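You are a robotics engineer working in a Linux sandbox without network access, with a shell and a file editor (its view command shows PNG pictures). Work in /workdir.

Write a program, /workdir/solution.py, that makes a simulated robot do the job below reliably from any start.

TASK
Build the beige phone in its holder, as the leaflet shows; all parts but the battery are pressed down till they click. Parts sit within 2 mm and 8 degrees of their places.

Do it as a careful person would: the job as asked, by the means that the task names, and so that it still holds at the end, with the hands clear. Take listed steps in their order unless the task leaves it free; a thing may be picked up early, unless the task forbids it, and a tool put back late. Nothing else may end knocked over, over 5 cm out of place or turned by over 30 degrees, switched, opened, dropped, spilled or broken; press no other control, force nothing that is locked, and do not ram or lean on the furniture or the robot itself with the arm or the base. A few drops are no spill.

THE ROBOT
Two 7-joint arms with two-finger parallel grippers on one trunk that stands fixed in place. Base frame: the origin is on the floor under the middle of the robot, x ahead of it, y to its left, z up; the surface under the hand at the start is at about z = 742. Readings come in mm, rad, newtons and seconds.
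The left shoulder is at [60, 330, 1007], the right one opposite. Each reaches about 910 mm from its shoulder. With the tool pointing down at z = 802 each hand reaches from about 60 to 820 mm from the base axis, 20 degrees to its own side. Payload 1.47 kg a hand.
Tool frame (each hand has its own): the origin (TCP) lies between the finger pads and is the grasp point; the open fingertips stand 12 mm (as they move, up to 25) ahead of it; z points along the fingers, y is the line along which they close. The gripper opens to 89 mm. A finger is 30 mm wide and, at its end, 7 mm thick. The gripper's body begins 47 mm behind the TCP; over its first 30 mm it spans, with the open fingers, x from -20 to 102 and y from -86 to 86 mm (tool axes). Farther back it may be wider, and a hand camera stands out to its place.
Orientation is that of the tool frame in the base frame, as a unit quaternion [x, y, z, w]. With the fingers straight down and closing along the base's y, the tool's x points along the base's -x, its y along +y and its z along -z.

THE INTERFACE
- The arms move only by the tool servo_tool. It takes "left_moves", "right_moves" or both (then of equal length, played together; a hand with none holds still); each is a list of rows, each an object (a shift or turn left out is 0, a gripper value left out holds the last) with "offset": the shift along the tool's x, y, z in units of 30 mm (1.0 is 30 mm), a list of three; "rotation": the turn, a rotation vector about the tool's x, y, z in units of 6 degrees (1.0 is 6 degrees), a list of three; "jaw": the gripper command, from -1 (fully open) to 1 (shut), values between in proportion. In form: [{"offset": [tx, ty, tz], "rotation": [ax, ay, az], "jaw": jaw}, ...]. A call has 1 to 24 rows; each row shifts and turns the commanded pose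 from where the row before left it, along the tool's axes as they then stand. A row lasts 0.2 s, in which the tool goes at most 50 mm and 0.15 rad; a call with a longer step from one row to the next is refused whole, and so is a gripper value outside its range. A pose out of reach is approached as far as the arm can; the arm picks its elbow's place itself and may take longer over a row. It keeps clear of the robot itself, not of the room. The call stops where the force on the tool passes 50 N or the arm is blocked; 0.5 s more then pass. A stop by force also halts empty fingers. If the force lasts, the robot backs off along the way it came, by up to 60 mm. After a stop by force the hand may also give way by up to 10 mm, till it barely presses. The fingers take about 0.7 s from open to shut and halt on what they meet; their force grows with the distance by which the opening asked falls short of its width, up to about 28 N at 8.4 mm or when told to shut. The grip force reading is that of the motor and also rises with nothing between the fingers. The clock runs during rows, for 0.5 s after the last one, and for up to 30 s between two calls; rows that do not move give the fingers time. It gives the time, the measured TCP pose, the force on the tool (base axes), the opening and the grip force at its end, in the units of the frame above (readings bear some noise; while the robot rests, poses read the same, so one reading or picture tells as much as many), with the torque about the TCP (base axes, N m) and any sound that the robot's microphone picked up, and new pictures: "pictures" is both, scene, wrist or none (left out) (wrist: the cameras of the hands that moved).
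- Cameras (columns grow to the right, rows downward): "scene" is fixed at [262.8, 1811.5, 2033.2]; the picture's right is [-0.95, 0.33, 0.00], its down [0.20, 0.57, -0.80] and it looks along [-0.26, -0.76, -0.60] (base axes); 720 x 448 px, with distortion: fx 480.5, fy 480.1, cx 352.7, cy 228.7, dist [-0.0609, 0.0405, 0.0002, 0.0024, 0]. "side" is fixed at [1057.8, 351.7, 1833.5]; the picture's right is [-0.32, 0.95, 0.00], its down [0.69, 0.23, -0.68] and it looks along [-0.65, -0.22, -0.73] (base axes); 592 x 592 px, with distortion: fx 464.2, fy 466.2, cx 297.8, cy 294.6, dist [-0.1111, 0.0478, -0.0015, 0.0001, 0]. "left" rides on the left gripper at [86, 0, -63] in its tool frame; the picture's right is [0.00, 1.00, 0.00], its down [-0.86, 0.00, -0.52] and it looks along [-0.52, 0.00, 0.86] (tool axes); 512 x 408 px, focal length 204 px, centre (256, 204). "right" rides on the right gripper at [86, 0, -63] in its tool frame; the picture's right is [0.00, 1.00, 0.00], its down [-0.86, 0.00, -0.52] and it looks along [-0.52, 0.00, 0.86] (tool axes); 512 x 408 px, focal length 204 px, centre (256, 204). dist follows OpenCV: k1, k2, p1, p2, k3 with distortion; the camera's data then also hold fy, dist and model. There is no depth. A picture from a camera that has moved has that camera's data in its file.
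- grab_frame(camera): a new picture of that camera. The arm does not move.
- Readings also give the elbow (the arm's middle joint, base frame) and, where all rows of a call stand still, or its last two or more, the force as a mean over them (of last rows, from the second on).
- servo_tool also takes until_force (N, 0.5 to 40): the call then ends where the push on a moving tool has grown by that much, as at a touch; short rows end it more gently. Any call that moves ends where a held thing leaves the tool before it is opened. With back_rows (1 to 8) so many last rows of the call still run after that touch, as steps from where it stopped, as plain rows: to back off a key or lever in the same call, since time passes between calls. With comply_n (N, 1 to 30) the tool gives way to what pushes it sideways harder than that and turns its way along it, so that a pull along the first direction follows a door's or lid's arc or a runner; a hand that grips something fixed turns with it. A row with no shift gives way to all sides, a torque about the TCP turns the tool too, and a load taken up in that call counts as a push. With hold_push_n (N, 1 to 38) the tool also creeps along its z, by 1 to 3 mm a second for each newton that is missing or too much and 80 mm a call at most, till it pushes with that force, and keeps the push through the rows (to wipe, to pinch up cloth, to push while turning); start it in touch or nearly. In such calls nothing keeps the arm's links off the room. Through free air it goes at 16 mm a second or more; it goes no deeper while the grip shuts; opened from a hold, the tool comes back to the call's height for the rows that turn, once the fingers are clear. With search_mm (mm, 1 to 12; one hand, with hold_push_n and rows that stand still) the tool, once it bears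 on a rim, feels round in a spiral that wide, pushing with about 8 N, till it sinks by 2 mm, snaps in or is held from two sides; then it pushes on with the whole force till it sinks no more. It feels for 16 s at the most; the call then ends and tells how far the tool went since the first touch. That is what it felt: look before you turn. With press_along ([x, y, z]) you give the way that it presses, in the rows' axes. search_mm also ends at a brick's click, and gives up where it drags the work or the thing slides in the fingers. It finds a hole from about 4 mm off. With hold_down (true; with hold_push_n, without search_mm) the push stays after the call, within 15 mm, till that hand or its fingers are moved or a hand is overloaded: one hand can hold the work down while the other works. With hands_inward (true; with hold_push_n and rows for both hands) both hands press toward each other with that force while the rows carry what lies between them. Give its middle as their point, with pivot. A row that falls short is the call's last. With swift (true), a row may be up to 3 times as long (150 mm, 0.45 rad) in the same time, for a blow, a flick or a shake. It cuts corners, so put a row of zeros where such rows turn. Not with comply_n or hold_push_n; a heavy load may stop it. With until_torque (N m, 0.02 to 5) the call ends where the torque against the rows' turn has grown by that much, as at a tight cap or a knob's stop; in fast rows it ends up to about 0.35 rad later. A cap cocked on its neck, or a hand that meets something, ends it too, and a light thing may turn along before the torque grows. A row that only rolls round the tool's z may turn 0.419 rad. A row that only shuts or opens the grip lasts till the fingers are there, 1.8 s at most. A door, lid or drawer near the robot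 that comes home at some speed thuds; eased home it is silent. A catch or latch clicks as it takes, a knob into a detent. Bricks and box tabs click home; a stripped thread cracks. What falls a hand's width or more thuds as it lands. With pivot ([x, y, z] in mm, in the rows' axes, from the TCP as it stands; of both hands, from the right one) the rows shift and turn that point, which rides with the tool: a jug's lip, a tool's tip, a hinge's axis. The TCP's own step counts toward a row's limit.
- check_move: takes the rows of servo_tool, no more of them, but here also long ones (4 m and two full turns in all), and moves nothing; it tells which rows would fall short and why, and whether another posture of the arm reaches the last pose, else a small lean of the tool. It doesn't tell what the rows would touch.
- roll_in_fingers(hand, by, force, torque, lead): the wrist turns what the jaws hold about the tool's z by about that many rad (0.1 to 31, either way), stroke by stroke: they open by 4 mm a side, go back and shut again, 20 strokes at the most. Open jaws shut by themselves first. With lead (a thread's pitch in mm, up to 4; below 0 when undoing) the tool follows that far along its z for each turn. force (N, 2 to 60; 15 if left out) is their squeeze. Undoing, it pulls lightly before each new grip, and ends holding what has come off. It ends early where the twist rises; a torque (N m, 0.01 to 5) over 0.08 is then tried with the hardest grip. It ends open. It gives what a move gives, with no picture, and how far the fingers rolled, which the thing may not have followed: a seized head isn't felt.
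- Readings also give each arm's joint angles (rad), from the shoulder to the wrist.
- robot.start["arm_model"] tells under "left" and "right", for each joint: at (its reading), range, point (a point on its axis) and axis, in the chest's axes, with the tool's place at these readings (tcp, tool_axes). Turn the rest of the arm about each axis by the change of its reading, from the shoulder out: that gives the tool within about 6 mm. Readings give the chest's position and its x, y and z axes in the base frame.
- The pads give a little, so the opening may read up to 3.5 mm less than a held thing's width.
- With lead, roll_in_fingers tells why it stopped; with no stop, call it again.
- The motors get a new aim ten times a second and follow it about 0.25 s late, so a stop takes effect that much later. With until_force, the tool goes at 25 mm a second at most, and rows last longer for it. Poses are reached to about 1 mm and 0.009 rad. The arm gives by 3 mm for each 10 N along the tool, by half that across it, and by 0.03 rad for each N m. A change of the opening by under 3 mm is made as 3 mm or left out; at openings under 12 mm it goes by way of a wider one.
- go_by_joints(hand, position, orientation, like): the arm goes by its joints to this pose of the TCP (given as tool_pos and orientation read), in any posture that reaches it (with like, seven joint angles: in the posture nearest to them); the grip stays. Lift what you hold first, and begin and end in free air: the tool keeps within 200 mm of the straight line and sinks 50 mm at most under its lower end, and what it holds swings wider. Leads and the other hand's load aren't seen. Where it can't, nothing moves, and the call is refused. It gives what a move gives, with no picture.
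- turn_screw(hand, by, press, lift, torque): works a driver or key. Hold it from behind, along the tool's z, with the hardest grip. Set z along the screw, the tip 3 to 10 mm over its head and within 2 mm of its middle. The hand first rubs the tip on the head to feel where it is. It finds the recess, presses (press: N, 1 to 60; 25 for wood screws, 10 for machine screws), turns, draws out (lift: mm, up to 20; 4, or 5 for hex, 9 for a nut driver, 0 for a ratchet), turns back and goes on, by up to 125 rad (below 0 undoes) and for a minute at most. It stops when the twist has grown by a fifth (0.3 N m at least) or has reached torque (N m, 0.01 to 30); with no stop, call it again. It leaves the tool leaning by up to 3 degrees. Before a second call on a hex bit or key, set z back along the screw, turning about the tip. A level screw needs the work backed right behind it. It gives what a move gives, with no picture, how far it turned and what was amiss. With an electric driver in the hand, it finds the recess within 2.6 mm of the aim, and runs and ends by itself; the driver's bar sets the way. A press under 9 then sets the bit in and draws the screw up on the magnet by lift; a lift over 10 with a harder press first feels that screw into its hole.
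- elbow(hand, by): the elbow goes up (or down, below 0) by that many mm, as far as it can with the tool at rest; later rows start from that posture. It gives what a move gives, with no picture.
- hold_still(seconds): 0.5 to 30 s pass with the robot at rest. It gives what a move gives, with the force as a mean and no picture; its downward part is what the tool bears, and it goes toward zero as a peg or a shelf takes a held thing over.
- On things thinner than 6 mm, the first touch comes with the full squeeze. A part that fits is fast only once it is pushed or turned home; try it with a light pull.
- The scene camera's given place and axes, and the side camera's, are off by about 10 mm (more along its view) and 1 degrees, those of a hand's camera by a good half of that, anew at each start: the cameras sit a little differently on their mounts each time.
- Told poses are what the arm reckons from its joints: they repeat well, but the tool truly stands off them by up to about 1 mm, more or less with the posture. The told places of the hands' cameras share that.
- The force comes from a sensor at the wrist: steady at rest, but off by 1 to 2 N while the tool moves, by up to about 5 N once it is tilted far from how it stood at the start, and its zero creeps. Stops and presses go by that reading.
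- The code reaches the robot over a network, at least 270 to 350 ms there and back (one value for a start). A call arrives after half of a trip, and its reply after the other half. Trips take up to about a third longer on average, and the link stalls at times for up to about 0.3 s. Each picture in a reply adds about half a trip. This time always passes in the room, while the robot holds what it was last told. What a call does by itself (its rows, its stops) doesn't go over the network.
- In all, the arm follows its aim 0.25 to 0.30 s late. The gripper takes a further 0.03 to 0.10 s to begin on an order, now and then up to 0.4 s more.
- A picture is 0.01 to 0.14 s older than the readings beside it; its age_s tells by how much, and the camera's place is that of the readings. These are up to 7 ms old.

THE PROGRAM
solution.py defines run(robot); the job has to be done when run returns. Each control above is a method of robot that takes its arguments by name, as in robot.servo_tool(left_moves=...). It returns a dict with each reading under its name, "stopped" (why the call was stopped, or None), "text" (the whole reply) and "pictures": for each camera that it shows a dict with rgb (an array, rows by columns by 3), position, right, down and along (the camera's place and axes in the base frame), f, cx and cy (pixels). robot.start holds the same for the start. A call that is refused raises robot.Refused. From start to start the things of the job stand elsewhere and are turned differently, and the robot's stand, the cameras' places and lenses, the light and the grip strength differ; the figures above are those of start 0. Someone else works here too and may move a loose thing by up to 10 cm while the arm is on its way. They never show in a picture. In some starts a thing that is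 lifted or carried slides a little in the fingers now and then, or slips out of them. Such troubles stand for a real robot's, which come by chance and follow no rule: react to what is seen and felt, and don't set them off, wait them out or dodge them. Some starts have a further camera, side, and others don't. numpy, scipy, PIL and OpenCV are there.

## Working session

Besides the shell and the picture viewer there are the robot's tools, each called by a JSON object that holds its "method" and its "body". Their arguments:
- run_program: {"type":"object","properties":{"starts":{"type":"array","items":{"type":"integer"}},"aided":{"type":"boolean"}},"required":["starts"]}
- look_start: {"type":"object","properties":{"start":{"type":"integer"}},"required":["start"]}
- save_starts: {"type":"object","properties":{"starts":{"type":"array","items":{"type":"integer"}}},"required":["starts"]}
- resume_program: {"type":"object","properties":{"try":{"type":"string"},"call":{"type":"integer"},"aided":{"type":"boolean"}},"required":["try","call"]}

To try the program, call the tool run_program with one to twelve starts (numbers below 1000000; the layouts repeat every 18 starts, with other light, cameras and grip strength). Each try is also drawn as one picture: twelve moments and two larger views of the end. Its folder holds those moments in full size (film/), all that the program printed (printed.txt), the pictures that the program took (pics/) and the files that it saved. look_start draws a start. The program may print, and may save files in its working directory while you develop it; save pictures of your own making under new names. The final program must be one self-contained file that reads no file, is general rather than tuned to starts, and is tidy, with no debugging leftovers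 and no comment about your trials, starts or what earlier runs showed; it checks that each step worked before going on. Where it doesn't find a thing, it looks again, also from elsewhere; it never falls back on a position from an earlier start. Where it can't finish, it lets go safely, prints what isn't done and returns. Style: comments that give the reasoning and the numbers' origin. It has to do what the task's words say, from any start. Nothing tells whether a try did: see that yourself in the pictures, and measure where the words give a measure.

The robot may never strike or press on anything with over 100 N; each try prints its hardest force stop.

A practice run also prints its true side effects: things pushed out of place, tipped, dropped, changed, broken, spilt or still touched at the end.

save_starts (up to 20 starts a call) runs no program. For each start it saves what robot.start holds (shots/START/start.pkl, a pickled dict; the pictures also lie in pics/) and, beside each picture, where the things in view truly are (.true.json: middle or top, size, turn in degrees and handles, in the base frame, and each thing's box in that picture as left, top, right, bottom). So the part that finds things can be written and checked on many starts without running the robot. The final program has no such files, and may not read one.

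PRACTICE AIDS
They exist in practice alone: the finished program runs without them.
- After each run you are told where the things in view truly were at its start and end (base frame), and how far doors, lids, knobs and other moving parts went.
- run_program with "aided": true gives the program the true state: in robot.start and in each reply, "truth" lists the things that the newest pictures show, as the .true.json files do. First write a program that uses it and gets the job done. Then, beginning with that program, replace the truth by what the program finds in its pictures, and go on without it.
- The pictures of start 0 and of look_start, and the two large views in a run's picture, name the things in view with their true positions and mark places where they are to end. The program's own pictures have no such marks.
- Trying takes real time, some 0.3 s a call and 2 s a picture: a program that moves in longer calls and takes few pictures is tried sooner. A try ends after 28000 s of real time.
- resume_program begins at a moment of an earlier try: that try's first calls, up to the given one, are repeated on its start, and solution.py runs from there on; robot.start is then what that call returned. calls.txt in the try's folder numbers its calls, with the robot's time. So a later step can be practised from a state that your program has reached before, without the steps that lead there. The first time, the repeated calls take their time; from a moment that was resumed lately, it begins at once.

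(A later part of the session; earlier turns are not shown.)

View /workdir/v/a.png

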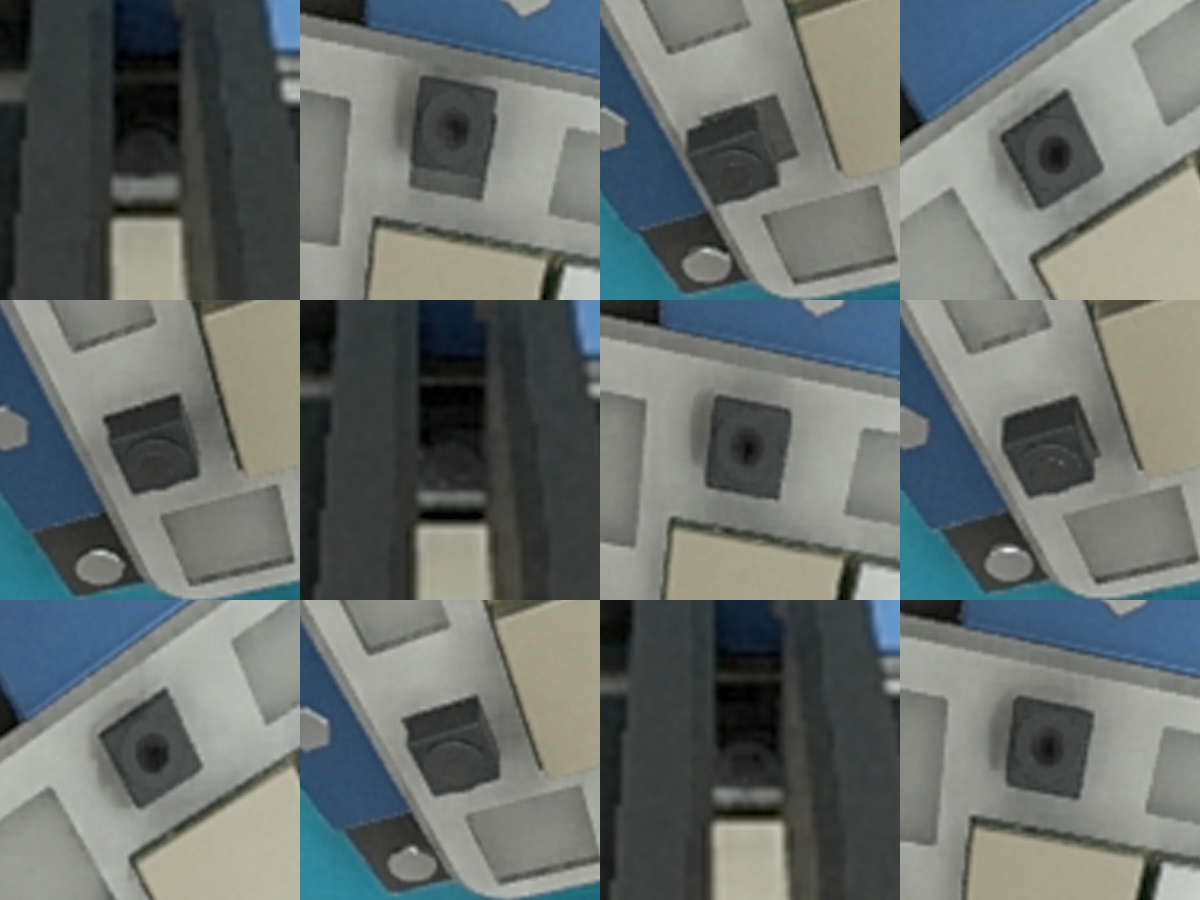

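```bash
cd /workdir; ls; cat mk.sh; wc -l src/*; cat src/a_geom.py src/b_arm.py
```

```text
__pycache__
d9.py
data.py
data2.py
dev.py
dl.py
exp1.py
exp2.py
exp3.py
exp4.py
exp_common.py
exp_survey.py
explib.py
fake.py
lg.sh
mk.sh
old
pics
runs
sheet.py
shots
show_truth.py
solution.py
src
start0
t1.py
t10.py
t11.py
t12.py
t13.py
t14.py
t15.py
t16.py
t17.py
t18.py
t19.py
t2.py
t20.py
t21.py
t22.py
t23.py
t24.py
t25.py
t26.py
t27.py
t28.py
t3.py
t4.py
t5.py
t6.py
t7.py
t8.py
t9.py
v
#!/bin/bash
# mk.sh FILES: development build. mk.sh with no files: final build without the #D lines.
cd /workdir
if [ $# -eq 0 ]; then cat src/[a-y]_*.py | grep -v '#D$' > solution.py; else cat src/[a-y]_*.py "$@" > solution.py; fi
python3 -m py_compile solution.py && wc -l solution.py
  163 src/a_geom.py
  181 src/b_arm.py
  195 src/d_models.py
  170 src/e_vision.py
   96 src/e_zparts.py
  160 src/f_search.py
  126 src/f_zframe.py
  277 src/g_plan.py
  381 src/h_job.py
 1749 total
from collections import namedtuple

import cv2
import numpy as np
from scipy.optimize import least_squares
from scipy.spatial.transform import Rotation

# ---------------------------------------------------------------------------------------------
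# Geometry. Lengths are mm and angles degrees. A pose is a 4 x 4 matrix.
# All work is done in the phone's axes: x to the right and y to the cameras' end as the leaflet
# draws it, z up, and the origin on the mat under the middle of the phone.
# ---------------------------------------------------------------------------------------------
UP = np.array([0.0, 0.0, 1.0])


def turn(axes, *angles):
    """The rotation by these angles about these (moving) axes."""
    angles = np.stack(np.broadcast_arrays(*angles), -1)
    rotations = Rotation.from_euler(axes.upper(), angles.reshape(-1, len(axes)), degrees=True)
    return rotations.as_matrix().reshape(*angles.shape[:-1], 3, 3)


def pose(rotation=None, position=(0, 0, 0)):
    matrix = np.eye(4)
    matrix[:3, :3] = np.eye(3) if rotation is None else rotation
    matrix[:3, 3] = position
    return matrix


def carry(matrix, points):
    """Points of a pose's own frame in the frame that the pose is given in."""
    return np.asarray(points, float) @ matrix[:3, :3].T + matrix[:3, 3]


def inverse(matrix):
    return pose(matrix[:3, :3].T, -matrix[:3, :3].T @ matrix[:3, 3])


def poses_of(rotations, positions):
    """A stack of poses; the rotations and the positions are broadcast against each other."""
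    shape = np.broadcast_shapes(np.shape(rotations)[:-2], np.shape(positions)[:-1])
    stack = np.tile(np.eye(4), (*shape, 1, 1))
    stack[..., :3, :3], stack[..., :3, 3] = rotations, positions
    return stack.reshape(-1, 4, 4)


def carry_all(poses, points):
    """`carry` for a stack of poses: the result runs over poses, points and coordinates."""
    return (poses[:, :3, :3] @ np.transpose(points) + poses[:, :3, 3:]).transpose(0, 2, 1)


def shifted(matrix, by):
    matrix = matrix.copy()
    matrix[..., :3, 3] += by
    return matrix


def wrap(angle, period=360.0):
    return (angle + period / 2) % period - period / 2


def bearing(vector):
    return np.degrees(np.arctan2(vector[..., 1], vector[..., 0]))


def towards(angle):
    return np.stack([np.cos(np.radians(angle)), np.sin(np.radians(angle)), 0.0 * angle], -1)


def distance(a, b):
    return np.linalg.norm(a[..., :3, 3] - b[..., :3, 3], axis=-1)


def combinations(*ranges):
    """Every combination of these values, as one flat array for each range."""
    return [grid.ravel() for grid in np.meshgrid(*ranges, indexing='ij')]


def angle_between(a, b):
    """The angle of the rotation from one pose to another."""
    return np.degrees(Rotation.from_matrix(a[:3, :3].T @ b[:3, :3]).magnitude())


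def tilt_of(matrix):
    return np.degrees(np.arccos(np.clip(matrix[..., 2, 2], -1, 1)))


def tool_turn(heading, lean=0.0, roll=0.0):
    """Fingers down, the camera's side of the hand toward `heading`. A positive lean raises that side."""
    return turn('zyx', heading, -lean, 180 + roll)


def tool_angles(matrix):
    """The heading, lean and roll that `tool_turn` takes."""
    lean, roll = np.arcsin(np.clip(matrix[..., 2, 0], -1, 1)), np.arctan2(-matrix[..., 2, 1], -matrix[..., 2, 2])
    return np.array([bearing(matrix[..., :3, 0]), np.degrees(lean), np.degrees(roll)])


# The hand, from the robot's description.
CAMERA_MOUNT = pose(np.array([[0, 1, 0], [-0.8558, 0, -0.5173], [-0.5173, 0, 0.8558]]).T, (86, 0, -63))
FULL_OPENING = 88.8
FINGER_HALF_WIDTH = 15.0
FINGER_THICKNESS = 7.0


def tip_depth(opening):
    """How far the fingertips stand ahead of the TCP. They swing on a 55 mm link: 12 mm open, 25 at most."""
    return np.sqrt(55.0 ** 2 - (35.5 - (FULL_OPENING - opening) / 2) ** 2) - 29.8


class Shot:
    """A picture of a hand's camera and the pose that the tool had."""

    def __init__(self, arm, picture, opening):
        self.arm, self.opening = arm, opening
        self.rgb = np.asarray(picture['rgb'])[..., :3]
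        self.focal = float(picture['f'])
        self.centre = np.array([picture['cx'], picture['cy']], np.float32) - 0.5
        axes = Rotation.from_matrix(np.array([picture['right'], picture['down'], picture['along']]).T)
        # The camera's told place has more digits than the tool's readings, so the tool's pose comes from it.
        self.tool_in_base = pose(axes.as_matrix(), picture['position']) @ inverse(CAMERA_MOUNT)

    @property
    def tool(self):
        return inverse(self.arm.origin) @ self.tool_in_base

    @property
    def camera(self):
        return self.tool @ self.arm.mount

    def pixels(self, points, camera=None):
        camera = self.camera if camera is None else camera
        local = (points - camera[:3, 3]) @ camera[:3, :3]
        return self.centre + self.focal * local[..., :2] / np.maximum(local[..., 2:], 1.0)

    def rays(self, pixels):
        """The pixels' rays in the camera's axes, 1 mm deep."""
        local = (np.asarray(pixels, float) - self.centre) / self.focal
        return np.concatenate([local, np.ones_like(local[..., :1])], -1)

    def on_level(self, pixels, level, camera=None):
        """Where the rays of these pixels meet a level plane."""
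        camera = self.camera if camera is None else camera
        rays = self.rays(pixels) @ camera[:3, :3].T
        return camera[:3, 3] + rays * (level - camera[2, 3]) / np.minimum(rays[..., 2:], -1e-3)


def sample(image, pixels, way=cv2.INTER_LINEAR):
    """The image's values at these pixels; 0 outside."""
    count = pixels.size // 2
    rows = np.zeros((count // 1024 + 1, 1024, 2), np.float32)  # OpenCV wants them as a picture
    rows.reshape(-1, 2)[:count] = pixels.reshape(-1, 2)
    values = cv2.remap(image, rows, None, way, borderMode=cv2.BORDER_CONSTANT)
    return values.reshape(-1, *image.shape[2:])[:count].reshape(pixels.shape[:-1] + image.shape[2:])


def level_grid(centre, half, step, level):
    """A square grid of points on a level plane; rows run along y and columns along x."""
    ticks = np.arange(-half, half + step / 2, step)
    x, y = np.meshgrid(centre[0] + ticks, centre[1] + ticks)
    return np.stack([x, y, np.full_like(x, level)], -1)


# ---------------------------------------------------------------------------------------------
# One arm
# ---------------------------------------------------------------------------------------------
TABLE_HEIGHT = 742.0             # the task's figure; calibration refines it
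WRIST_BEHIND_TCP = 247.0         # from the arm model: the sixth joint lies this far behind the TCP,
WRIST_OFFSET = 76.0              # and this far off the tool's axis
UPPER_ARM, FOREARM = 297.0, 351.0
STRETCH = 636.0                  # 12 mm short of the straight arm, where the elbow would lock
MOST_TWIST = 145.0               # the seventh joint goes to 175; the elbow's place may add the rest
ROWS_PER_CALL = 24
ROW_SHIFT, ROW_TURN = 30.0, 6.0  # the rows' units
TURN_STEP = 7.5                  # a row may turn by 8.6 degrees
FAST, STEADY, SLOW = 40.0, 20.0, 5.0  # mm a row: empty, with a part, and close to things
TOUCH = 4.0                      # N; the force reads up to 2 N off while the tool moves


class Trouble(Exception):
    """A step did not go as it should."""


class Arm:
    """Moves one hand and keeps its latest readings."""

    def __init__(self, robot, side):
        self.robot, self.side = robot, side
        model = robot.start['arm_model'][side]
        chest = pose(np.array(robot.start['chest axes']).T, robot.start['chest position'])
        self.shoulder_in_base = carry(chest, model['point'][0])
        self.shoulder_sense = np.sign(model['axis'][0][2])  # the two arms mirror each other
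        self.wrist_sense = -np.sign(np.dot(model['axis'][6], model['tool_axes'][2]))
        # Calibration finds these three for each arm, so that each arm's errors cancel in its own work.
        self.origin = pose(position=TABLE_HEIGHT * UP)  # the phone's axes in the base frame
        self.mount = CAMERA_MOUNT                       # the camera's pose in the tool
        self.white = np.ones(3, np.float32)             # the factors that take out the camera's colour cast
        self.clicks = 0
        self.load = None  # while it holds a part: the part, and its pose in the tool
        self.note(robot.start)

    @property
    def tool(self):
        return inverse(self.origin) @ self.tool_in_base

    @property
    def shoulder(self):
        return carry(inverse(self.origin), self.shoulder_in_base)

    def note(self, reply):
        side = self.side
        self.tool_in_base = pose(Rotation.from_quat(reply[side + '_orientation']).as_matrix(),
                                 reply[side + '_tool_pos'])
        self.opening = reply[side + '_gripper_width']
        self.joints = np.degrees(reply[side + '_joint angles'])
        self.clicks += 'snap' in str(reply.get('heard'))
        log_reply(self, reply)  #D
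        return reply

    def servo(self, rows, **options):
        return self.note(self.robot.servo_tool(**{self.side + '_moves': rows}, **options))

    def look(self):
        """A picture at rest; pictures lag the readings, so the arm stands still first."""
        picture = self.servo([{}], pictures='wrist')['pictures'][self.side]
        shot = Shot(self, picture, self.opening)
        self.tool_in_base = shot.tool_in_base
        log_shot(shot, picture)  #D
        return shot

    def feel(self, shift=(0, 0, 0)):
        """Shifts the tool a little and returns the mean force on it once it stands."""
        row = {'offset': (np.dot(shift, self.tool[:3, :3]) / ROW_SHIFT).tolist()}
        reply = self.servo([row, {}, {}, {}])
        return np.dot(reply.get(self.side + '_mean force', reply[self.side + '_force']), self.origin[:3, :3])

    def open_to(self, opening):
        self.servo([{'jaw': jaw_for(opening)}])

    def flanges(self, tools):
        """The sixth joint's foot on the tool's axis, from the shoulder."""
        return tools[..., :3, 3] - WRIST_BEHIND_TCP * tools[..., :3, 2] - self.shoulder

    def spare_reach(self, tools):
        """By how much the arm could stretch further at these poses."""
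        flange, axis = self.flanges(tools), tools[..., :3, 2]
        along = (flange * axis).sum(-1)
        return STRETCH - np.hypot(np.linalg.norm(flange - along[..., None] * axis, axis=-1) - WRIST_OFFSET, along)

    def twist(self, tools):
        """Roughly the seventh joint's angle: 0 with the camera's side away from the shoulder."""
        return wrap(bearing(tools[..., :3, 0]) - bearing(self.flanges(tools)))

    def strain(self, tools):
        """How awkward these poses are: 0 for easy ones, infinite for those that it cannot take."""
        flange, spare, twist = self.flanges(tools), self.spare_reach(tools), np.abs(self.twist(tools))
        span = np.maximum(STRETCH - spare, 100)
        # With the elbow up, the forearm's axis dips by this angle; it is set 13 degrees to the forearm's line.
        dip = (np.arccos(np.minimum((span ** 2 + FOREARM ** 2 - UPPER_ARM ** 2) / (2 * span * FOREARM), 1))
               - np.arctan2(flange[..., 2], span) + np.radians(13))
        # The wrist flips over where the tool leans out as far as the forearm does.
        outward, axis = towards(bearing(flange)), tools[..., :3, 2]
        bend = -(axis * outward).sum(-1) * np.sin(dip) - axis[..., 2] * np.cos(dip)
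        cost = ((np.maximum(twist - 100, 0) / 30) ** 2 + (np.maximum(0.25 - bend, 0) / 0.15) ** 2
                + (np.maximum(260 - span, 0) / 40) ** 2 + np.maximum(15 - spare, 0) / 30)
        return np.where((spare >= 0) & (twist <= MOST_TWIST), cost, np.inf)

    def rows_through(self, goals, step):
        rows, here = [], self.tool
        for goal in goals:
            move = inverse(here) @ goal
            spin = Rotation.from_matrix(move[:3, :3]).as_rotvec(degrees=True)
            count = max(1, int(np.ceil(max(distance(here, goal) / step, np.linalg.norm(spin) / TURN_STEP))))
            for i in range(count):
                shift = Rotation.from_rotvec(-spin * i / count, degrees=True).apply(move[:3, 3]) / count
                rows.append({'offset': (shift / ROW_SHIFT).tolist(), 'rotation': (spin / count / ROW_TURN).tolist()})
            here = goal
        return rows

    def follow(self, goals, step, opening=None, **options):
        """Goes through these poses along straight lines. Returns whether something stopped it."""
        rows = self.rows_through(goals, step)
        if opening is not None:
            rows[0]['jaw'] = jaw_for(opening)
        return any(self.servo(rows[first:first + ROWS_PER_CALL], **options)['stopped']
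                   for first in range(0, len(rows), ROWS_PER_CALL))

    def is_at(self, goal, within):
        return distance(self.tool, goal) < within and angle_between(self.tool, goal) < within

    def settle(self, goal):
        """Takes out what is left after a move; poses are reached to about 1 mm."""
        for _ in range(2):
            if not self.is_at(goal, 0.7):
                self.follow([goal], SLOW)

    def lower(self, goal):
        """Goes to the goal unless it touches something first. Returns how far above the goal it ended."""
        self.follow([goal], SLOW / 2, until_force=TOUCH)
        return self.tool[2, 3] - goal[2, 3]

    def rise(self, height):
        self.follow([shifted(self.tool, height * UP)], SLOW)

    def sweep_to(self, goal):
        """Poses along the straight line to the goal that turn the way round that the wrist can."""
        here = self.tool
        start = tool_angles(here)
        change = wrap(tool_angles(goal) - start)
        wrist = self.wrist_sense * self.joints[6]
        twist = wrist + wrap(self.twist(here) - wrist)
        change[0] = self.twist(goal) - twist + wrap(bearing(self.flanges(goal)) - bearing(self.flanges(here)))
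        count = int(np.ceil(max(distance(here, goal) / (FAST - 1), np.abs(change).sum() / (TURN_STEP - 0.1), 1)))
        shares = np.linspace(0, 1, count + 1)[:, None]
        return poses_of(tool_turn(*(start + shares * change).T), here[:3, 3] + shares * (goal - here)[:3, 3])

    def raise_elbow(self):
        """The elbow drifts aside as the hand turns, which uses up the range of the first and the last joint."""
        if abs(self.joints[2]) > 40 and self.joints[1] > 0:
            before = self.joints  #D
            try:
                self.note(self.robot.elbow(hand=self.side, by=150))
            except self.robot.Refused:
                pass  # it is as high as it goes
            log('elbow', self.side, before.round(), self.joints.round())  #D

    def unwind(self, goal):
        """Goes by the joints to this pose, with the elbow up and the wrist straight, if there is a way."""
        goal = self.origin @ goal
        like = [self.shoulder_sense * bearing(goal[:3, 3] - self.shoulder_in_base), 20, 0, 110, 0, 55, 0]
        try:
            self.note(self.robot.go_by_joints(hand=self.side, position=goal[:3, 3].tolist(),
                                              orientation=Rotation.from_matrix(goal[:3, :3]).as_quat().tolist(),
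                                              like=np.radians(like).tolist()))
        except self.robot.Refused:
            log('refused')  #D
            pass  # the straight moves that follow may still get there
        log('unwind', self.side, self.joints.round())  #D


def jaw_for(opening):
    return float(np.clip(1 - 2 * opening / FULL_OPENING, -1, 1))
```

```bash
cd /workdir; cat src/d_models.py src/e_vision.py
```

```text
# ---------------------------------------------------------------------------------------------
# What things look like. Sizes and colours are measured on the kit.
# ---------------------------------------------------------------------------------------------
PAINTS = {  # colour where the mat's green reads 125 and the frame is grey; spread of lightness and of the two tints
    'table': (156, 155, 153, .30, .06, .06), 'grey_mat': (106, 108, 114, .22, .06, .06),
    'mat': (33, 124, 157, .22, .16, .06), 'pad': (187, 133, 147, .18, .07, .06),
    'pad_side': (70, 56, 65, .35, .14, .07), 'holder': (40, 40, 41, .45, .09, .07),
    'frame': (140, 140, 141, .30, .05, .05), 'clamp': (43, 72, 116, .40, .14, .09),
    'finger': (24, 26, 28, .45, .20, .10), 'black': (47, 49, 52, .28, .09, .07),
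    'black_side': (20, 26, 30, .38, .28, .12), 'white': (212, 214, 219, .21, .05, .05),
    'print': (150, 150, 153, .45, .05, .05),
    'blue_board': (60, 74, 103, .28, .14, .11), 'green_board': (63, 83, 72, .27, .15, .09),
    'silver': (164, 165, 172, .30, .06, .06), 'silver_side': (60, 105, 125, .45, .40, .12),
    'brass': (159, 152, 138, .22, .06, .06), 'brass_side': (55, 75, 75, .45, .40, .14),
    'orange': (130, 76, 52, .32, .16, .17), 'orange_side': (26, 36, 27, .35, .42, .22),
    'gold': (177, 146, 88, .34, .12, .19), 'gold_side': (35, 71, 46, .32, .36, .22),
    'red': (125, 66, 68, .32, .17, .10), 'red_side': (55, 34, 38, .35, .26, .11),
    'yellow': (194, 183, 69, .26, .09, .32), 'foil': (190, 116, 40, .22, .09, .26),
    'mesh': (160, 162, 169, .17, .05, .05), 'light_cover': (86, 89, 96, .20, .05, .05),
    'dark_cover': (59, 63, 68, .22, .06, .05), 'beige': (187, 164, 126, .18, .05, .06),
    'beige_side': (113, 106, 86, .22, .08, .07), 'navy': (46, 49, 67, .33, .06, .10),
    'glass': (58, 58, 60, .42, .07, .06), 'hole': (25, 30, 30, .60, .45, .25)}
PAINT_NAMES = list(PAINTS)
SIDE_PAINTS = np.array([PAINT_NAMES.index(name + '_side' * (name + '_side' in PAINTS)) for name in PAINTS])


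def as_lit(paints, facing_up):
    """Faces that look sideways lie in shade, and metal ones mirror the mat."""
    return np.where(facing_up > 0.5, paints, SIDE_PAINTS[paints])


class Prism:
    """An upright convex block. `paint` names the colour of its top, and that of the rest if it differs."""

    def __init__(self, outline, foot, top, paint):
        self.outline, self.foot, self.top = np.array(outline, float), foot, top
        names = paint.split()
        self.corners = np.array([(*corner, z) for z in (foot, top) for corner in self.outline])
        runs = np.roll(self.outline, -1, 0) - self.outline
        outward = np.c_[runs[:, 1], -runs[:, 0], np.zeros(len(runs))] / np.linalg.norm(runs, axis=1)[:, None]
        self.normals = np.r_[[UP, -UP], outward].astype(np.float32)
        self.offsets = np.r_[top, -foot, (outward[:, :2] * self.outline).sum(1)].astype(np.float32)
        self.paints = np.array([PAINT_NAMES.index(name) for name in names[:1] + names[-1:] * (1 + len(runs))])

    def cast(self, starts, rays):
        """How far along each ray it enters the block (infinite for a miss), and through which face."""
        rates = self.normals @ rays.T.astype(np.float32) + np.float32(1e-9)
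        lengths = (self.offsets[:, None] - self.normals @ starts.T.astype(np.float32)) / rates
        entries = np.where(rates < 0, lengths, -np.inf)
        entry, leave = entries.max(0), np.where(rates > 0, lengths, np.inf).min(0)
        return np.where((entry < leave) & (leave > 0), entry, np.inf), (entries == entry).argmax(0)


def box(x0, x1, y0, y1, foot, top, paint, radius=0.0):
    outline = [np.array([x - radius * np.sign(x - (x0 + x1) / 2), y - radius * np.sign(y - (y0 + y1) / 2)])
               + radius * towards(90 * quarter + angle)[:2]
               for quarter, (x, y) in enumerate([(x1, y1), (x0, y1), (x0, y0), (x1, y0)])
               for angle in ((0, 30, 60, 90) if radius else (0,))]
    return Prism(outline, foot, top, paint)


def block(x, y, width, length, foot, top, paint, radius=0.0):
    return box(x - width / 2, x + width / 2, y - length / 2, y + length / 2, foot, top, paint, radius)


def disc(x, y, diameter, foot, top, paint):
    return Prism([(x, y) + diameter / 2 * towards(angle)[:2] for angle in range(0, 360, 20)], foot, top, paint)


MAT_BOUNDS = (-250, 250, -204, 150)
TABLE_TOP = -2.0
RIM = 25.0
PADS = [(199.5, 75.5, 30, 21), (114.5, 75.5, 18, 12.5), (114.5, 5.5, 11.5, 11.5), (199.5, 6, 7.5, 7.5),
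        (114.5, -59.3, 13, 13), (199.5, -59.3, 10, 10), (114.5, -124.5, 10, 10), (199.5, -124.3, 8, 8),
        (-100, -34.5, 10, 70.5), (-200, -149.8, 32, 30), (-100.3, -149.8, 36.5, 16), (-30.2, -154.2, 13, 28),
        (29.5, -149.5, 12, 12), (-108, 85, 40, 53)]
BENCH = [box(-900, 275, -229, 500, -4, TABLE_TOP, 'table', 85), box(-758, -258, -204, 150, TABLE_TOP, 0, 'grey_mat'),
         box(*MAT_BOUNDS, TABLE_TOP, 0, 'mat'), *[block(*pad, 0, 7, 'pad') for pad in PADS],
         block(0, 0, 96, 196, 0, 6, 'holder'), block(0, 0, 71, 154, 6, 18, 'holder'),
         block(0, 0, 72, 156, 18, RIM, 'frame', 9),
         *[block(0, y, 32, 14, 6, 20, 'clamp') for y in (-84, 84)],
         *[disc(x, y, 8, 6, 8, 'frame') for x in (-40, 40) for y in (-90, 90)]]

SHAPES = {
    'port board': [
        block(0, 0, 24, 18, 0, 0.8, 'blue_board'), box(-12, -8.2, -9, -1.6, 0.8, 4, 'black'),
        box(-6, 2, -9, -1.6, 0.8, 4, 'silver'), box(4.3, 12, -9, -1.6, 0.8, 4, 'brass'),
        box(-4.4, 8.3, 2.3, 7, 0.8, 1.8, 'black')],
    'main board': [
        block(0, 0, 44, 31, 0, 0.8, 'green_board'), box(-22, -1.8, -4.1, 15.5, 0.8, 4, 'brass'),
        box(0.2, 22, -4.1, 15.5, 0.8, 4, 'silver'), box(3.8, 18.3, 0.9, 11.4, 4, 4.05, 'white'),
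        box(5, 13, 2.2, 10.2, 4.05, 4.1, 'print'), box(-11.5, 1.3, -11.5, -6.5, 0.8, 1.8, 'black')],
    'front camera': [block(0, 0, 8, 8, 0, 4.5, 'black'), disc(0, 0, 6.6, 4.5, 5.5, 'black'),
                     disc(0, 0, 3.8, 5.5, 5.55, 'glass')],
    'earpiece': [block(0, 0, 16, 8, 0, 5, 'black'), block(0, 0, 13.5, 5.5, 5, 5.05, 'white')],
    'wide camera': [block(0, 0, 11, 11, 0, 5, 'orange'), disc(0, 0, 9, 5, 6, 'black'),
                    disc(0, 0, 5, 6, 6.05, 'glass')],
    'main camera': [block(0, 0, 14, 14, 0, 6, 'gold'), disc(0, 0, 11.5, 6, 7, 'black'),
                    disc(0, 0, 6.5, 7, 7.05, 'glass')],
    'speaker box': [block(0, 0, 14, 17, 0, 5, 'black'), box(-5.3, 5.3, -4.3, 6.6, 5, 5.05, 'mesh'),
                    box(-4.2, 4.2, -7.8, -5.5, 5, 5.05, 'red')],
    'vibration motor': [disc(0, 0, 9, 0, 4, 'silver'), disc(0, 0, 6.3, 4, 4.5, 'black')],
    'headphone socket': [block(0, 0, 7, 14, 0, 5, 'red'), box(-2.6, 2.6, 0, 5.7, 5, 5.05, 'gold')],
    'battery': [
        block(0, 0, 58, 70.6, 0, 6, 'white silver'), *[block(0, y, 58, 2.7, 0, 6, 'yellow') for y in (-36.65, 36.65)],
        box(13, 22, 24, 33, 6, 6.05, 'print'), box(-3, 7.5, 38, 41, 3, 3.2, 'silver')],
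    'flex cable': [
        block(0, 0, 12, 90, 3.5, 4, 'foil'), block(0, 0, 14, 28, 3.5, 6, 'white'),
        *[block(0, y, 13, 5.5, 0, 4, 'black') for y in (-47.75, 47.75)]],
    'lower cover': [
        block(0, 0, 52, 24, 5, 6, 'light_cover', 2), box(-24, 24, -12, -11, 0, 5, 'light_cover'),
        box(8, 21, -5.5, 2.7, 6, 6.05, 'white'), box(8.8, 14.5, -4.3, 1.5, 6.05, 6.1, 'print')],
    'upper cover': [
        block(0, 0, 48, 45, 5, 6, 'dark_cover', 3), *[block(x, 0, 1, 40, 0, 5, 'dark_cover') for x in (-23.5, 23.5)],
        box(-20, 20, 16.5, 20, 6, 6.05, 'mesh')],
    'back shell': [
        block(0, 0, 72, 156, 0, 8.5, 'beige', 9), disc(0, -6, 38, 13, 19, 'black'),
        disc(-24, 65, 9, 8.5, 8.55, 'hole'), disc(-24, 44.5, 7, 8.5, 8.55, 'hole')],
    'camera window': [
        block(0, 0, 19, 38, 0, 2.6, 'black', 3), *[disc(0, y, 12.5, 2.6, 2.65, 'print') for y in (-10, 10)],
        *[disc(0, y, 10.8, 2.65, 2.7, 'navy') for y in (-10, 10)]]}


def hand_shape(opening):
    """The fingers, their links and the palm in the tool's axes; all but the fingertips with room to spare."""
    tip, inner = tip_depth(opening), opening / 2
    steps = [(0, 20, FINGER_HALF_WIDTH, FINGER_THICKNESS), (8, 20, FINGER_HALF_WIDTH, FINGER_THICKNESS + 2),
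             (19, 41, FINGER_HALF_WIDTH + 1, 16), (38, 52, FINGER_HALF_WIDTH + 4, 24), (50, 75, FINGER_HALF_WIDTH + 4, 45)]
    return [box(-half, half, *sorted((side * inner, side * (inner + out))), tip - back, tip - front, 'finger')
            for side in (-1, 1) for front, back, half, out in steps] + [box(-40, 40, -200, 200, -70, -36, 'finger')]


def draw(shot, things, before=None, step=2):
    """The paint and the depth at every `step`th pixel of the shot, for things given as (prisms, pose)."""
    rows, columns = shot.rgb.shape[:2]
    pixels = np.stack(np.meshgrid(np.arange(0, columns, step), np.arange(0, rows, step)), -1) + (step - 1) / 2
    rays = shot.rays(pixels)
    before = before or (np.zeros(rays.shape[:2], np.uint8), np.full(rays.shape[:2], 5000, np.float32))
    paint, depth = before[0].copy(), before[1].copy()
    for prisms, place in things:
        camera = inverse(place) @ shot.camera
        for prism in prisms:
            corners = shot.pixels(prism.corners, camera) / step
            low, high = np.maximum(corners.min(0) - 1, 0).astype(int), np.maximum(corners.max(0) + 2, 0).astype(int)
            patch = np.s_[low[1]:high[1], low[0]:high[0]]
            if depth[patch].size:
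                length, face = prism.cast(camera[None, :3, 3], rays[patch].reshape(-1, 3) @ camera[:3, :3].T)
                length, face = length.reshape(depth[patch].shape), face.reshape(depth[patch].shape)
                nearer = (length < depth[patch]) & (length > 0)
                depth[patch][nearer] = length[nearer]
                paint[patch][nearer] = as_lit(prism.paints, prism.normals @ place[2, :3])[face[nearer]]
    return paint, depth


class Heights:
    """The top of the highest thing over each spot of the bench."""
    STEP = 0.5
    LOW, HIGH = np.array([-420, -330], np.float32), np.array([380, 300], np.float32)

    def __init__(self, things, below=None):
        columns, rows = ((self.HIGH - self.LOW) / self.STEP).astype(int)
        self.map = np.full((rows, columns), TABLE_TOP, np.float32) if below is None else below.map.copy()
        for prisms, place in things:
            for prism in prisms:
                cells = self.cells(carry(place, prism.corners))
                patch = np.s_[cells[:, 1].min():cells[:, 1].max() + 1, cells[:, 0].min():cells[:, 0].max() + 1]
                spots = np.stack(np.mgrid[patch][::-1], -1).reshape(-1, 2) * self.STEP + self.LOW
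                sky = carry(inverse(place), np.c_[spots, np.full(len(spots), 200.0)])
                drop = prism.cast(sky, -place[None, 2, :3])[0]
                self.map[patch] = np.maximum(self.map[patch], 200 - drop.reshape(self.map[patch].shape))

    def cells(self, points):
        return np.clip(np.rint((points[..., :2] - self.LOW) / self.STEP), 0,
                       np.array(self.map.shape[::-1]) - 1).astype(int)

    def at(self, points):
        cells = self.cells(points)
        return self.map[cells[..., 1], cells[..., 0]]

    def grown(self, by):
        """The same with everything this much wider all round, or narrower if `by` is below 0."""
        other = Heights([], self)
        reach = cv2.getStructuringElement(cv2.MORPH_ELLIPSE, (2 * round(abs(by) / self.STEP) + 1,) * 2)
        other.map = (cv2.dilate if by > 0 else cv2.erode)(self.map, reach)
        return other

    def gaps(self, poses, points):
        """For each pose, how far the lowest of its points stands above what lies under it."""
        world = carry_all(poses.astype(np.float32), np.asarray(points, np.float32))
        return (world[..., 2] - self.at(world)).min(1)


BARE_BENCH = Heights([(BENCH, np.eye(4))])


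# ---------------------------------------------------------------------------------------------
# Finding parts. A guess at a part's pose scores by how much better the part's paints explain the
# pixels that it covers than what is known to lie behind it, and by the contrast along its edges.
# ---------------------------------------------------------------------------------------------
RANDOM = np.random.default_rng(0)
ODD_COLOUR = -4.0   # log-likelihood of a colour that fits nothing: 1 pixel in 5, spread over all colours
FAINT_EDGE = 0.1    # squared slope of the faintest edge that matters (black on black); the grain's is 0.02
EDGE_WORTH = 6.0    # a millimetre of sharp edge counts as this much log-likelihood times mm2


def tints(rgb):
    """Lightness, red against green, and green against blue. The 10 keeps the grain of dark pixels in bounds."""
    mix = np.array([[1 / 3, 1 / 3, 1 / 3], [1, -1, 0], [0, 1, -1]], np.float32)
    return np.log(np.asarray(rgb, np.float32) + 10) @ mix.T


PAINT_TINTS = tints([paint[:3] for paint in PAINTS.values()])
PAINT_SPREADS = np.array([paint[3:] for paint in PAINTS.values()], np.float32)
PAINT_PEAKS = -np.log(PAINT_SPREADS.prod(1)) - 2.6


def paint_fit(colours, paints):
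    """Log-likelihood of the colours under these paints; Student's t, since blur and shadow stray far."""
    misses = (colours - PAINT_TINTS.take(paints, 0)) / PAINT_SPREADS.take(paints, 0)
    squares = np.einsum('...i,...i', misses, misses)
    return np.maximum(PAINT_PEAKS[paints] - 4.5 * np.log1p(squares / 6), ODD_COLOUR)


def spread_over(count):
    """Evenly scattered points in the unit square (the R2 sequence)."""
    return (0.5 + np.arange(count)[:, None] * np.array([0.7548777, 0.5698403])) % 1


SIGHT_LINES = np.array([np.sqrt(1 - (2 * v - 1) ** 2) * towards(137.508 * i) + (2 * v - 1) * UP
                        for i, v in enumerate((np.arange(300) + 0.5) / 300)], np.float32)


class Sketch:
    """About `count` points on the faces of some prisms, points on their edges, and from where each shows."""

    def __init__(self, prisms, count):
        self.prisms = prisms
        size = np.ptp(np.concatenate([prism.corners for prism in prisms]), axis=0)
        spacing = np.sqrt((size[0] * size[1] + size[2] * (size[0] + size[1])) / count)
        faces = [face for prism in prisms for face in self.face_points(prism, spacing)]
        self.points, self.normals, self.areas, self.paints = map(np.array, zip(*faces))
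        self.shown = self.showing(self.points + 0.02 * self.normals)
        used = self.shown.any(0)
        self.points, self.normals, self.areas = (values[used].astype(np.float32)
                                                 for values in (self.points, self.normals, self.areas))
        self.paints, self.shown = self.paints[used], self.shown[:, used]
        edges = [edge for prism in prisms for edge in self.edge_points(prism, 1.5 * spacing)]
        self.edges, self.runs, outside = (np.array(values, np.float32) for values in zip(*edges))
        self.edges_shown = self.showing(outside)
        corners = np.concatenate([prism.corners[::1 + len(prism.outline) // 8] for prism in prisms if prism.top - prism.foot > 0.3])
        self.hull = np.r_[corners, self.points[self.normals[:, 2] < 0][::2]].astype(np.float32)

    @staticmethod
    def face_points(prism, spacing):
        low, size = prism.outline.min(0), np.ptp(prism.outline, axis=0)
        spots = low + size * spread_over(max(6, int(size.prod() / spacing ** 2)))
        area = size.prod() / len(spots)
        for spot in spots[(spots @ prism.normals[2:, :2].T <= prism.offsets[2:]).all(1)]:
            yield (*spot, prism.top), UP, area, prism.paints[0]
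            yield (*spot, prism.foot), -UP, area, prism.paints[1]
        height = prism.top - prism.foot
        for i, (start, end) in enumerate(zip(prism.outline, np.roll(prism.outline, -1, 0)) if height > 0.5 else ()):
            area = np.linalg.norm(end - start) * height
            spots = spread_over(int(np.ceil(area / spacing ** 2 / 1.5)))
            for along, up in spots:
                yield ((*(start + along * (end - start)), prism.foot + up * height), prism.normals[2 + i],
                       area / len(spots), prism.paints[2 + i])

    @staticmethod
    def edge_points(prism, spacing):
        foot, top = prism.corners.reshape(2, -1, 3)
        lines = list(zip(top, np.roll(top, -1, 0)))
        if prism.top - prism.foot > 1.5:
            lines += list(zip(foot, np.roll(foot, -1, 0))) + (list(zip(foot, top)) if len(top) == 4 else [])
        for start, end in lines:
            count = int(np.ceil(np.linalg.norm(end - start) / spacing))
            for along in (np.arange(count) + 0.5) / count:
                point = start + along * (end - start)
                yield point, (end - start) / count, point + 0.01 * np.sign(point - prism.corners.mean(0))

    def showing(self, points):
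        starts, rays = np.tile(points, (len(SIGHT_LINES), 1)), np.repeat(SIGHT_LINES, len(points), 0)
        return np.all([np.isinf(prism.cast(starts, rays)[0]) for prism in self.prisms], 0).reshape(-1, len(points))


class View:
    """A shot with its colours evened out and its edges drawn, ready to judge guesses."""

    def __init__(self, shot):
        self.shot, self.camera = shot, shot.camera
        rgb = shot.rgb * shot.arm.white
        paint, depth = draw(shot, [(BENCH, np.eye(4)), (hand_shape(shot.opening), shot.tool)])
        self.bare = paint, depth + 1.2  # the frame is drawn without its pockets, and what sits in them has to show
        self.colours = tints(rgb * (125 / self.light(rgb))[..., None])
        # The edge map is the colours' structure tensor at twice the size, each edge scaled to a peak near 1.
        fine = cv2.resize(cv2.GaussianBlur(np.sqrt(rgb + 10), (0, 0), 0.6), None, fx=2, fy=2,
                          interpolation=cv2.INTER_CUBIC)
        across, down = (cv2.Sobel(fine, cv2.CV_32F, *order, scale=0.25) for order in ((1, 0), (0, 1)))
        tensor = np.dstack([np.einsum('...i,...i', a, b) for a, b in ((across, across), (across, down), (down, down))])
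        peak = cv2.dilate(tensor[..., 0] + tensor[..., 2], np.ones((5, 5)))
        self.edges = tensor * (0.5 / (peak + FAINT_EDGE) + 0.5 / (peak + 2))[..., None]
        self.behind = self.depth = self.plain = None

    def light(self, rgb):
        """The mat's green near each pixel, which tells how brightly that part of the picture is lit."""
        small = cv2.resize(rgb, self.bare[0].shape[::-1], interpolation=cv2.INTER_AREA)
        mat = ((self.bare[0] == PAINT_NAMES.index('mat')) & is_mat_blue(small)).astype(np.float32)
        green = np.log(small[..., 1] + 1) * mat
        mean = (green.sum() + np.log(125)) / (mat.sum() + 1)
        near = (cv2.GaussianBlur(green, (0, 0), 12) + 0.02 * mean) / (cv2.GaussianBlur(mat, (0, 0), 12) + 0.02)
        return cv2.resize(np.exp(near).astype(np.float32), rgb.shape[1::-1])

    def expect(self, things):
        """Sets what is known to lie on the bench, as (prisms, pose) pairs."""
        paint, depth = draw(self.shot, things, self.bare)
        size, near = self.colours.shape[1::-1], np.ones((3, 3), np.uint8)
        # The drawing may be a pixel or two off, so the neighbouring paints may explain a pixel too.
        fit = np.max([paint_fit(self.colours, cv2.resize(paints, size, interpolation=cv2.INTER_NEAREST))
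                      for paints in (paint, cv2.erode(paint, near), cv2.dilate(paint, near))], 0)
        self.behind = np.dstack([self.colours, fit])
        # Nothing is known of the room beyond the table, so it counts as hidden.
        self.depth = cv2.resize(depth * (depth < 1000), size, interpolation=cv2.INTER_NEAREST)
        self.plain = cv2.resize((cv2.erode(paint, near) == cv2.dilate(paint, near)).astype(np.float32), size)

    def project(self, places, points):
        """For each pose and point its pixel, its depth, and whether nothing known hides it."""
        local = places[:, :3, :3] @ points.T + places[:, :3, 3:]
        depth = np.maximum(local[:, 2], 1)
        pixels = np.stack([local[:, i] * self.shot.focal / depth + self.shot.centre[i] for i in (0, 1)], -1)
        return pixels, depth, depth < sample(self.depth, pixels, cv2.INTER_NEAREST) + 1.0

    def terms(self, sketch, poses):
        """For each pose: the area in view, its own fit, the fit of what lies behind, edge length, edge contrast."""
        places = (inverse(self.camera) @ poses).astype(np.float32)
        eyes = -np.einsum('hji,hj->hi', places[:, :3, :3], places[:, :3, 3])
        lines = (eyes @ SIGHT_LINES.T).argmax(1)
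        shown = sketch.shown[lines]
        used = shown.any(0)
        points, normals = sketch.points[used], sketch.normals[used]
        pixels, depth, free = self.project(places, points)
        facing = (eyes @ normals.T - (points * normals).sum(1)) / np.linalg.norm(eyes, axis=1)[:, None]
        areas = np.maximum(facing, 0) * sketch.areas[used] * (shown[:, used] & free)
        seen = sample(self.behind, pixels)
        own = paint_fit(seen[..., :3], as_lit(sketch.paints[used], poses[:, 2, :3] @ normals.T))
        pixels, depth, free = self.project(places, sketch.edges)
        runs = places[:, :3, :3] @ sketch.runs.T
        across, down = ((runs[:, i] - runs[:, 2] * (pixels[..., i] - self.shot.centre[i]) / self.shot.focal)
                        * (sketch.edges_shown[lines] & free) for i in (0, 1))
        tensor = sample(self.edges, 2 * pixels + 0.5)
        lengths = np.hypot(across, down)
        contrast = tensor[..., 0] * down ** 2 - 2 * tensor[..., 1] * across * down + tensor[..., 2] * across ** 2
        news = 0.3 + 0.7 * sample(self.plain, pixels)  # an edge where a known thing has one says little
        return np.array([areas.sum(1), (areas * own).sum(1), (areas * seen[..., 3]).sum(1),
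                         (news * lengths).sum(1), (news * contrast / (lengths + 1e-6)).sum(1)])

    def score(self, sketch, poses):
        _, own, behind, length, contrast = self.terms(sketch, poses)
        return own - behind + EDGE_WORTH * (contrast - 0.2 * length)


def is_mat_blue(rgb):
    red, green, blue = np.moveaxis(rgb.astype(np.float32), -1, 0)
    return (red < 0.55 * green) & (green > 0.68 * blue) & (blue > 0.9 * green) & (blue > 45)
```

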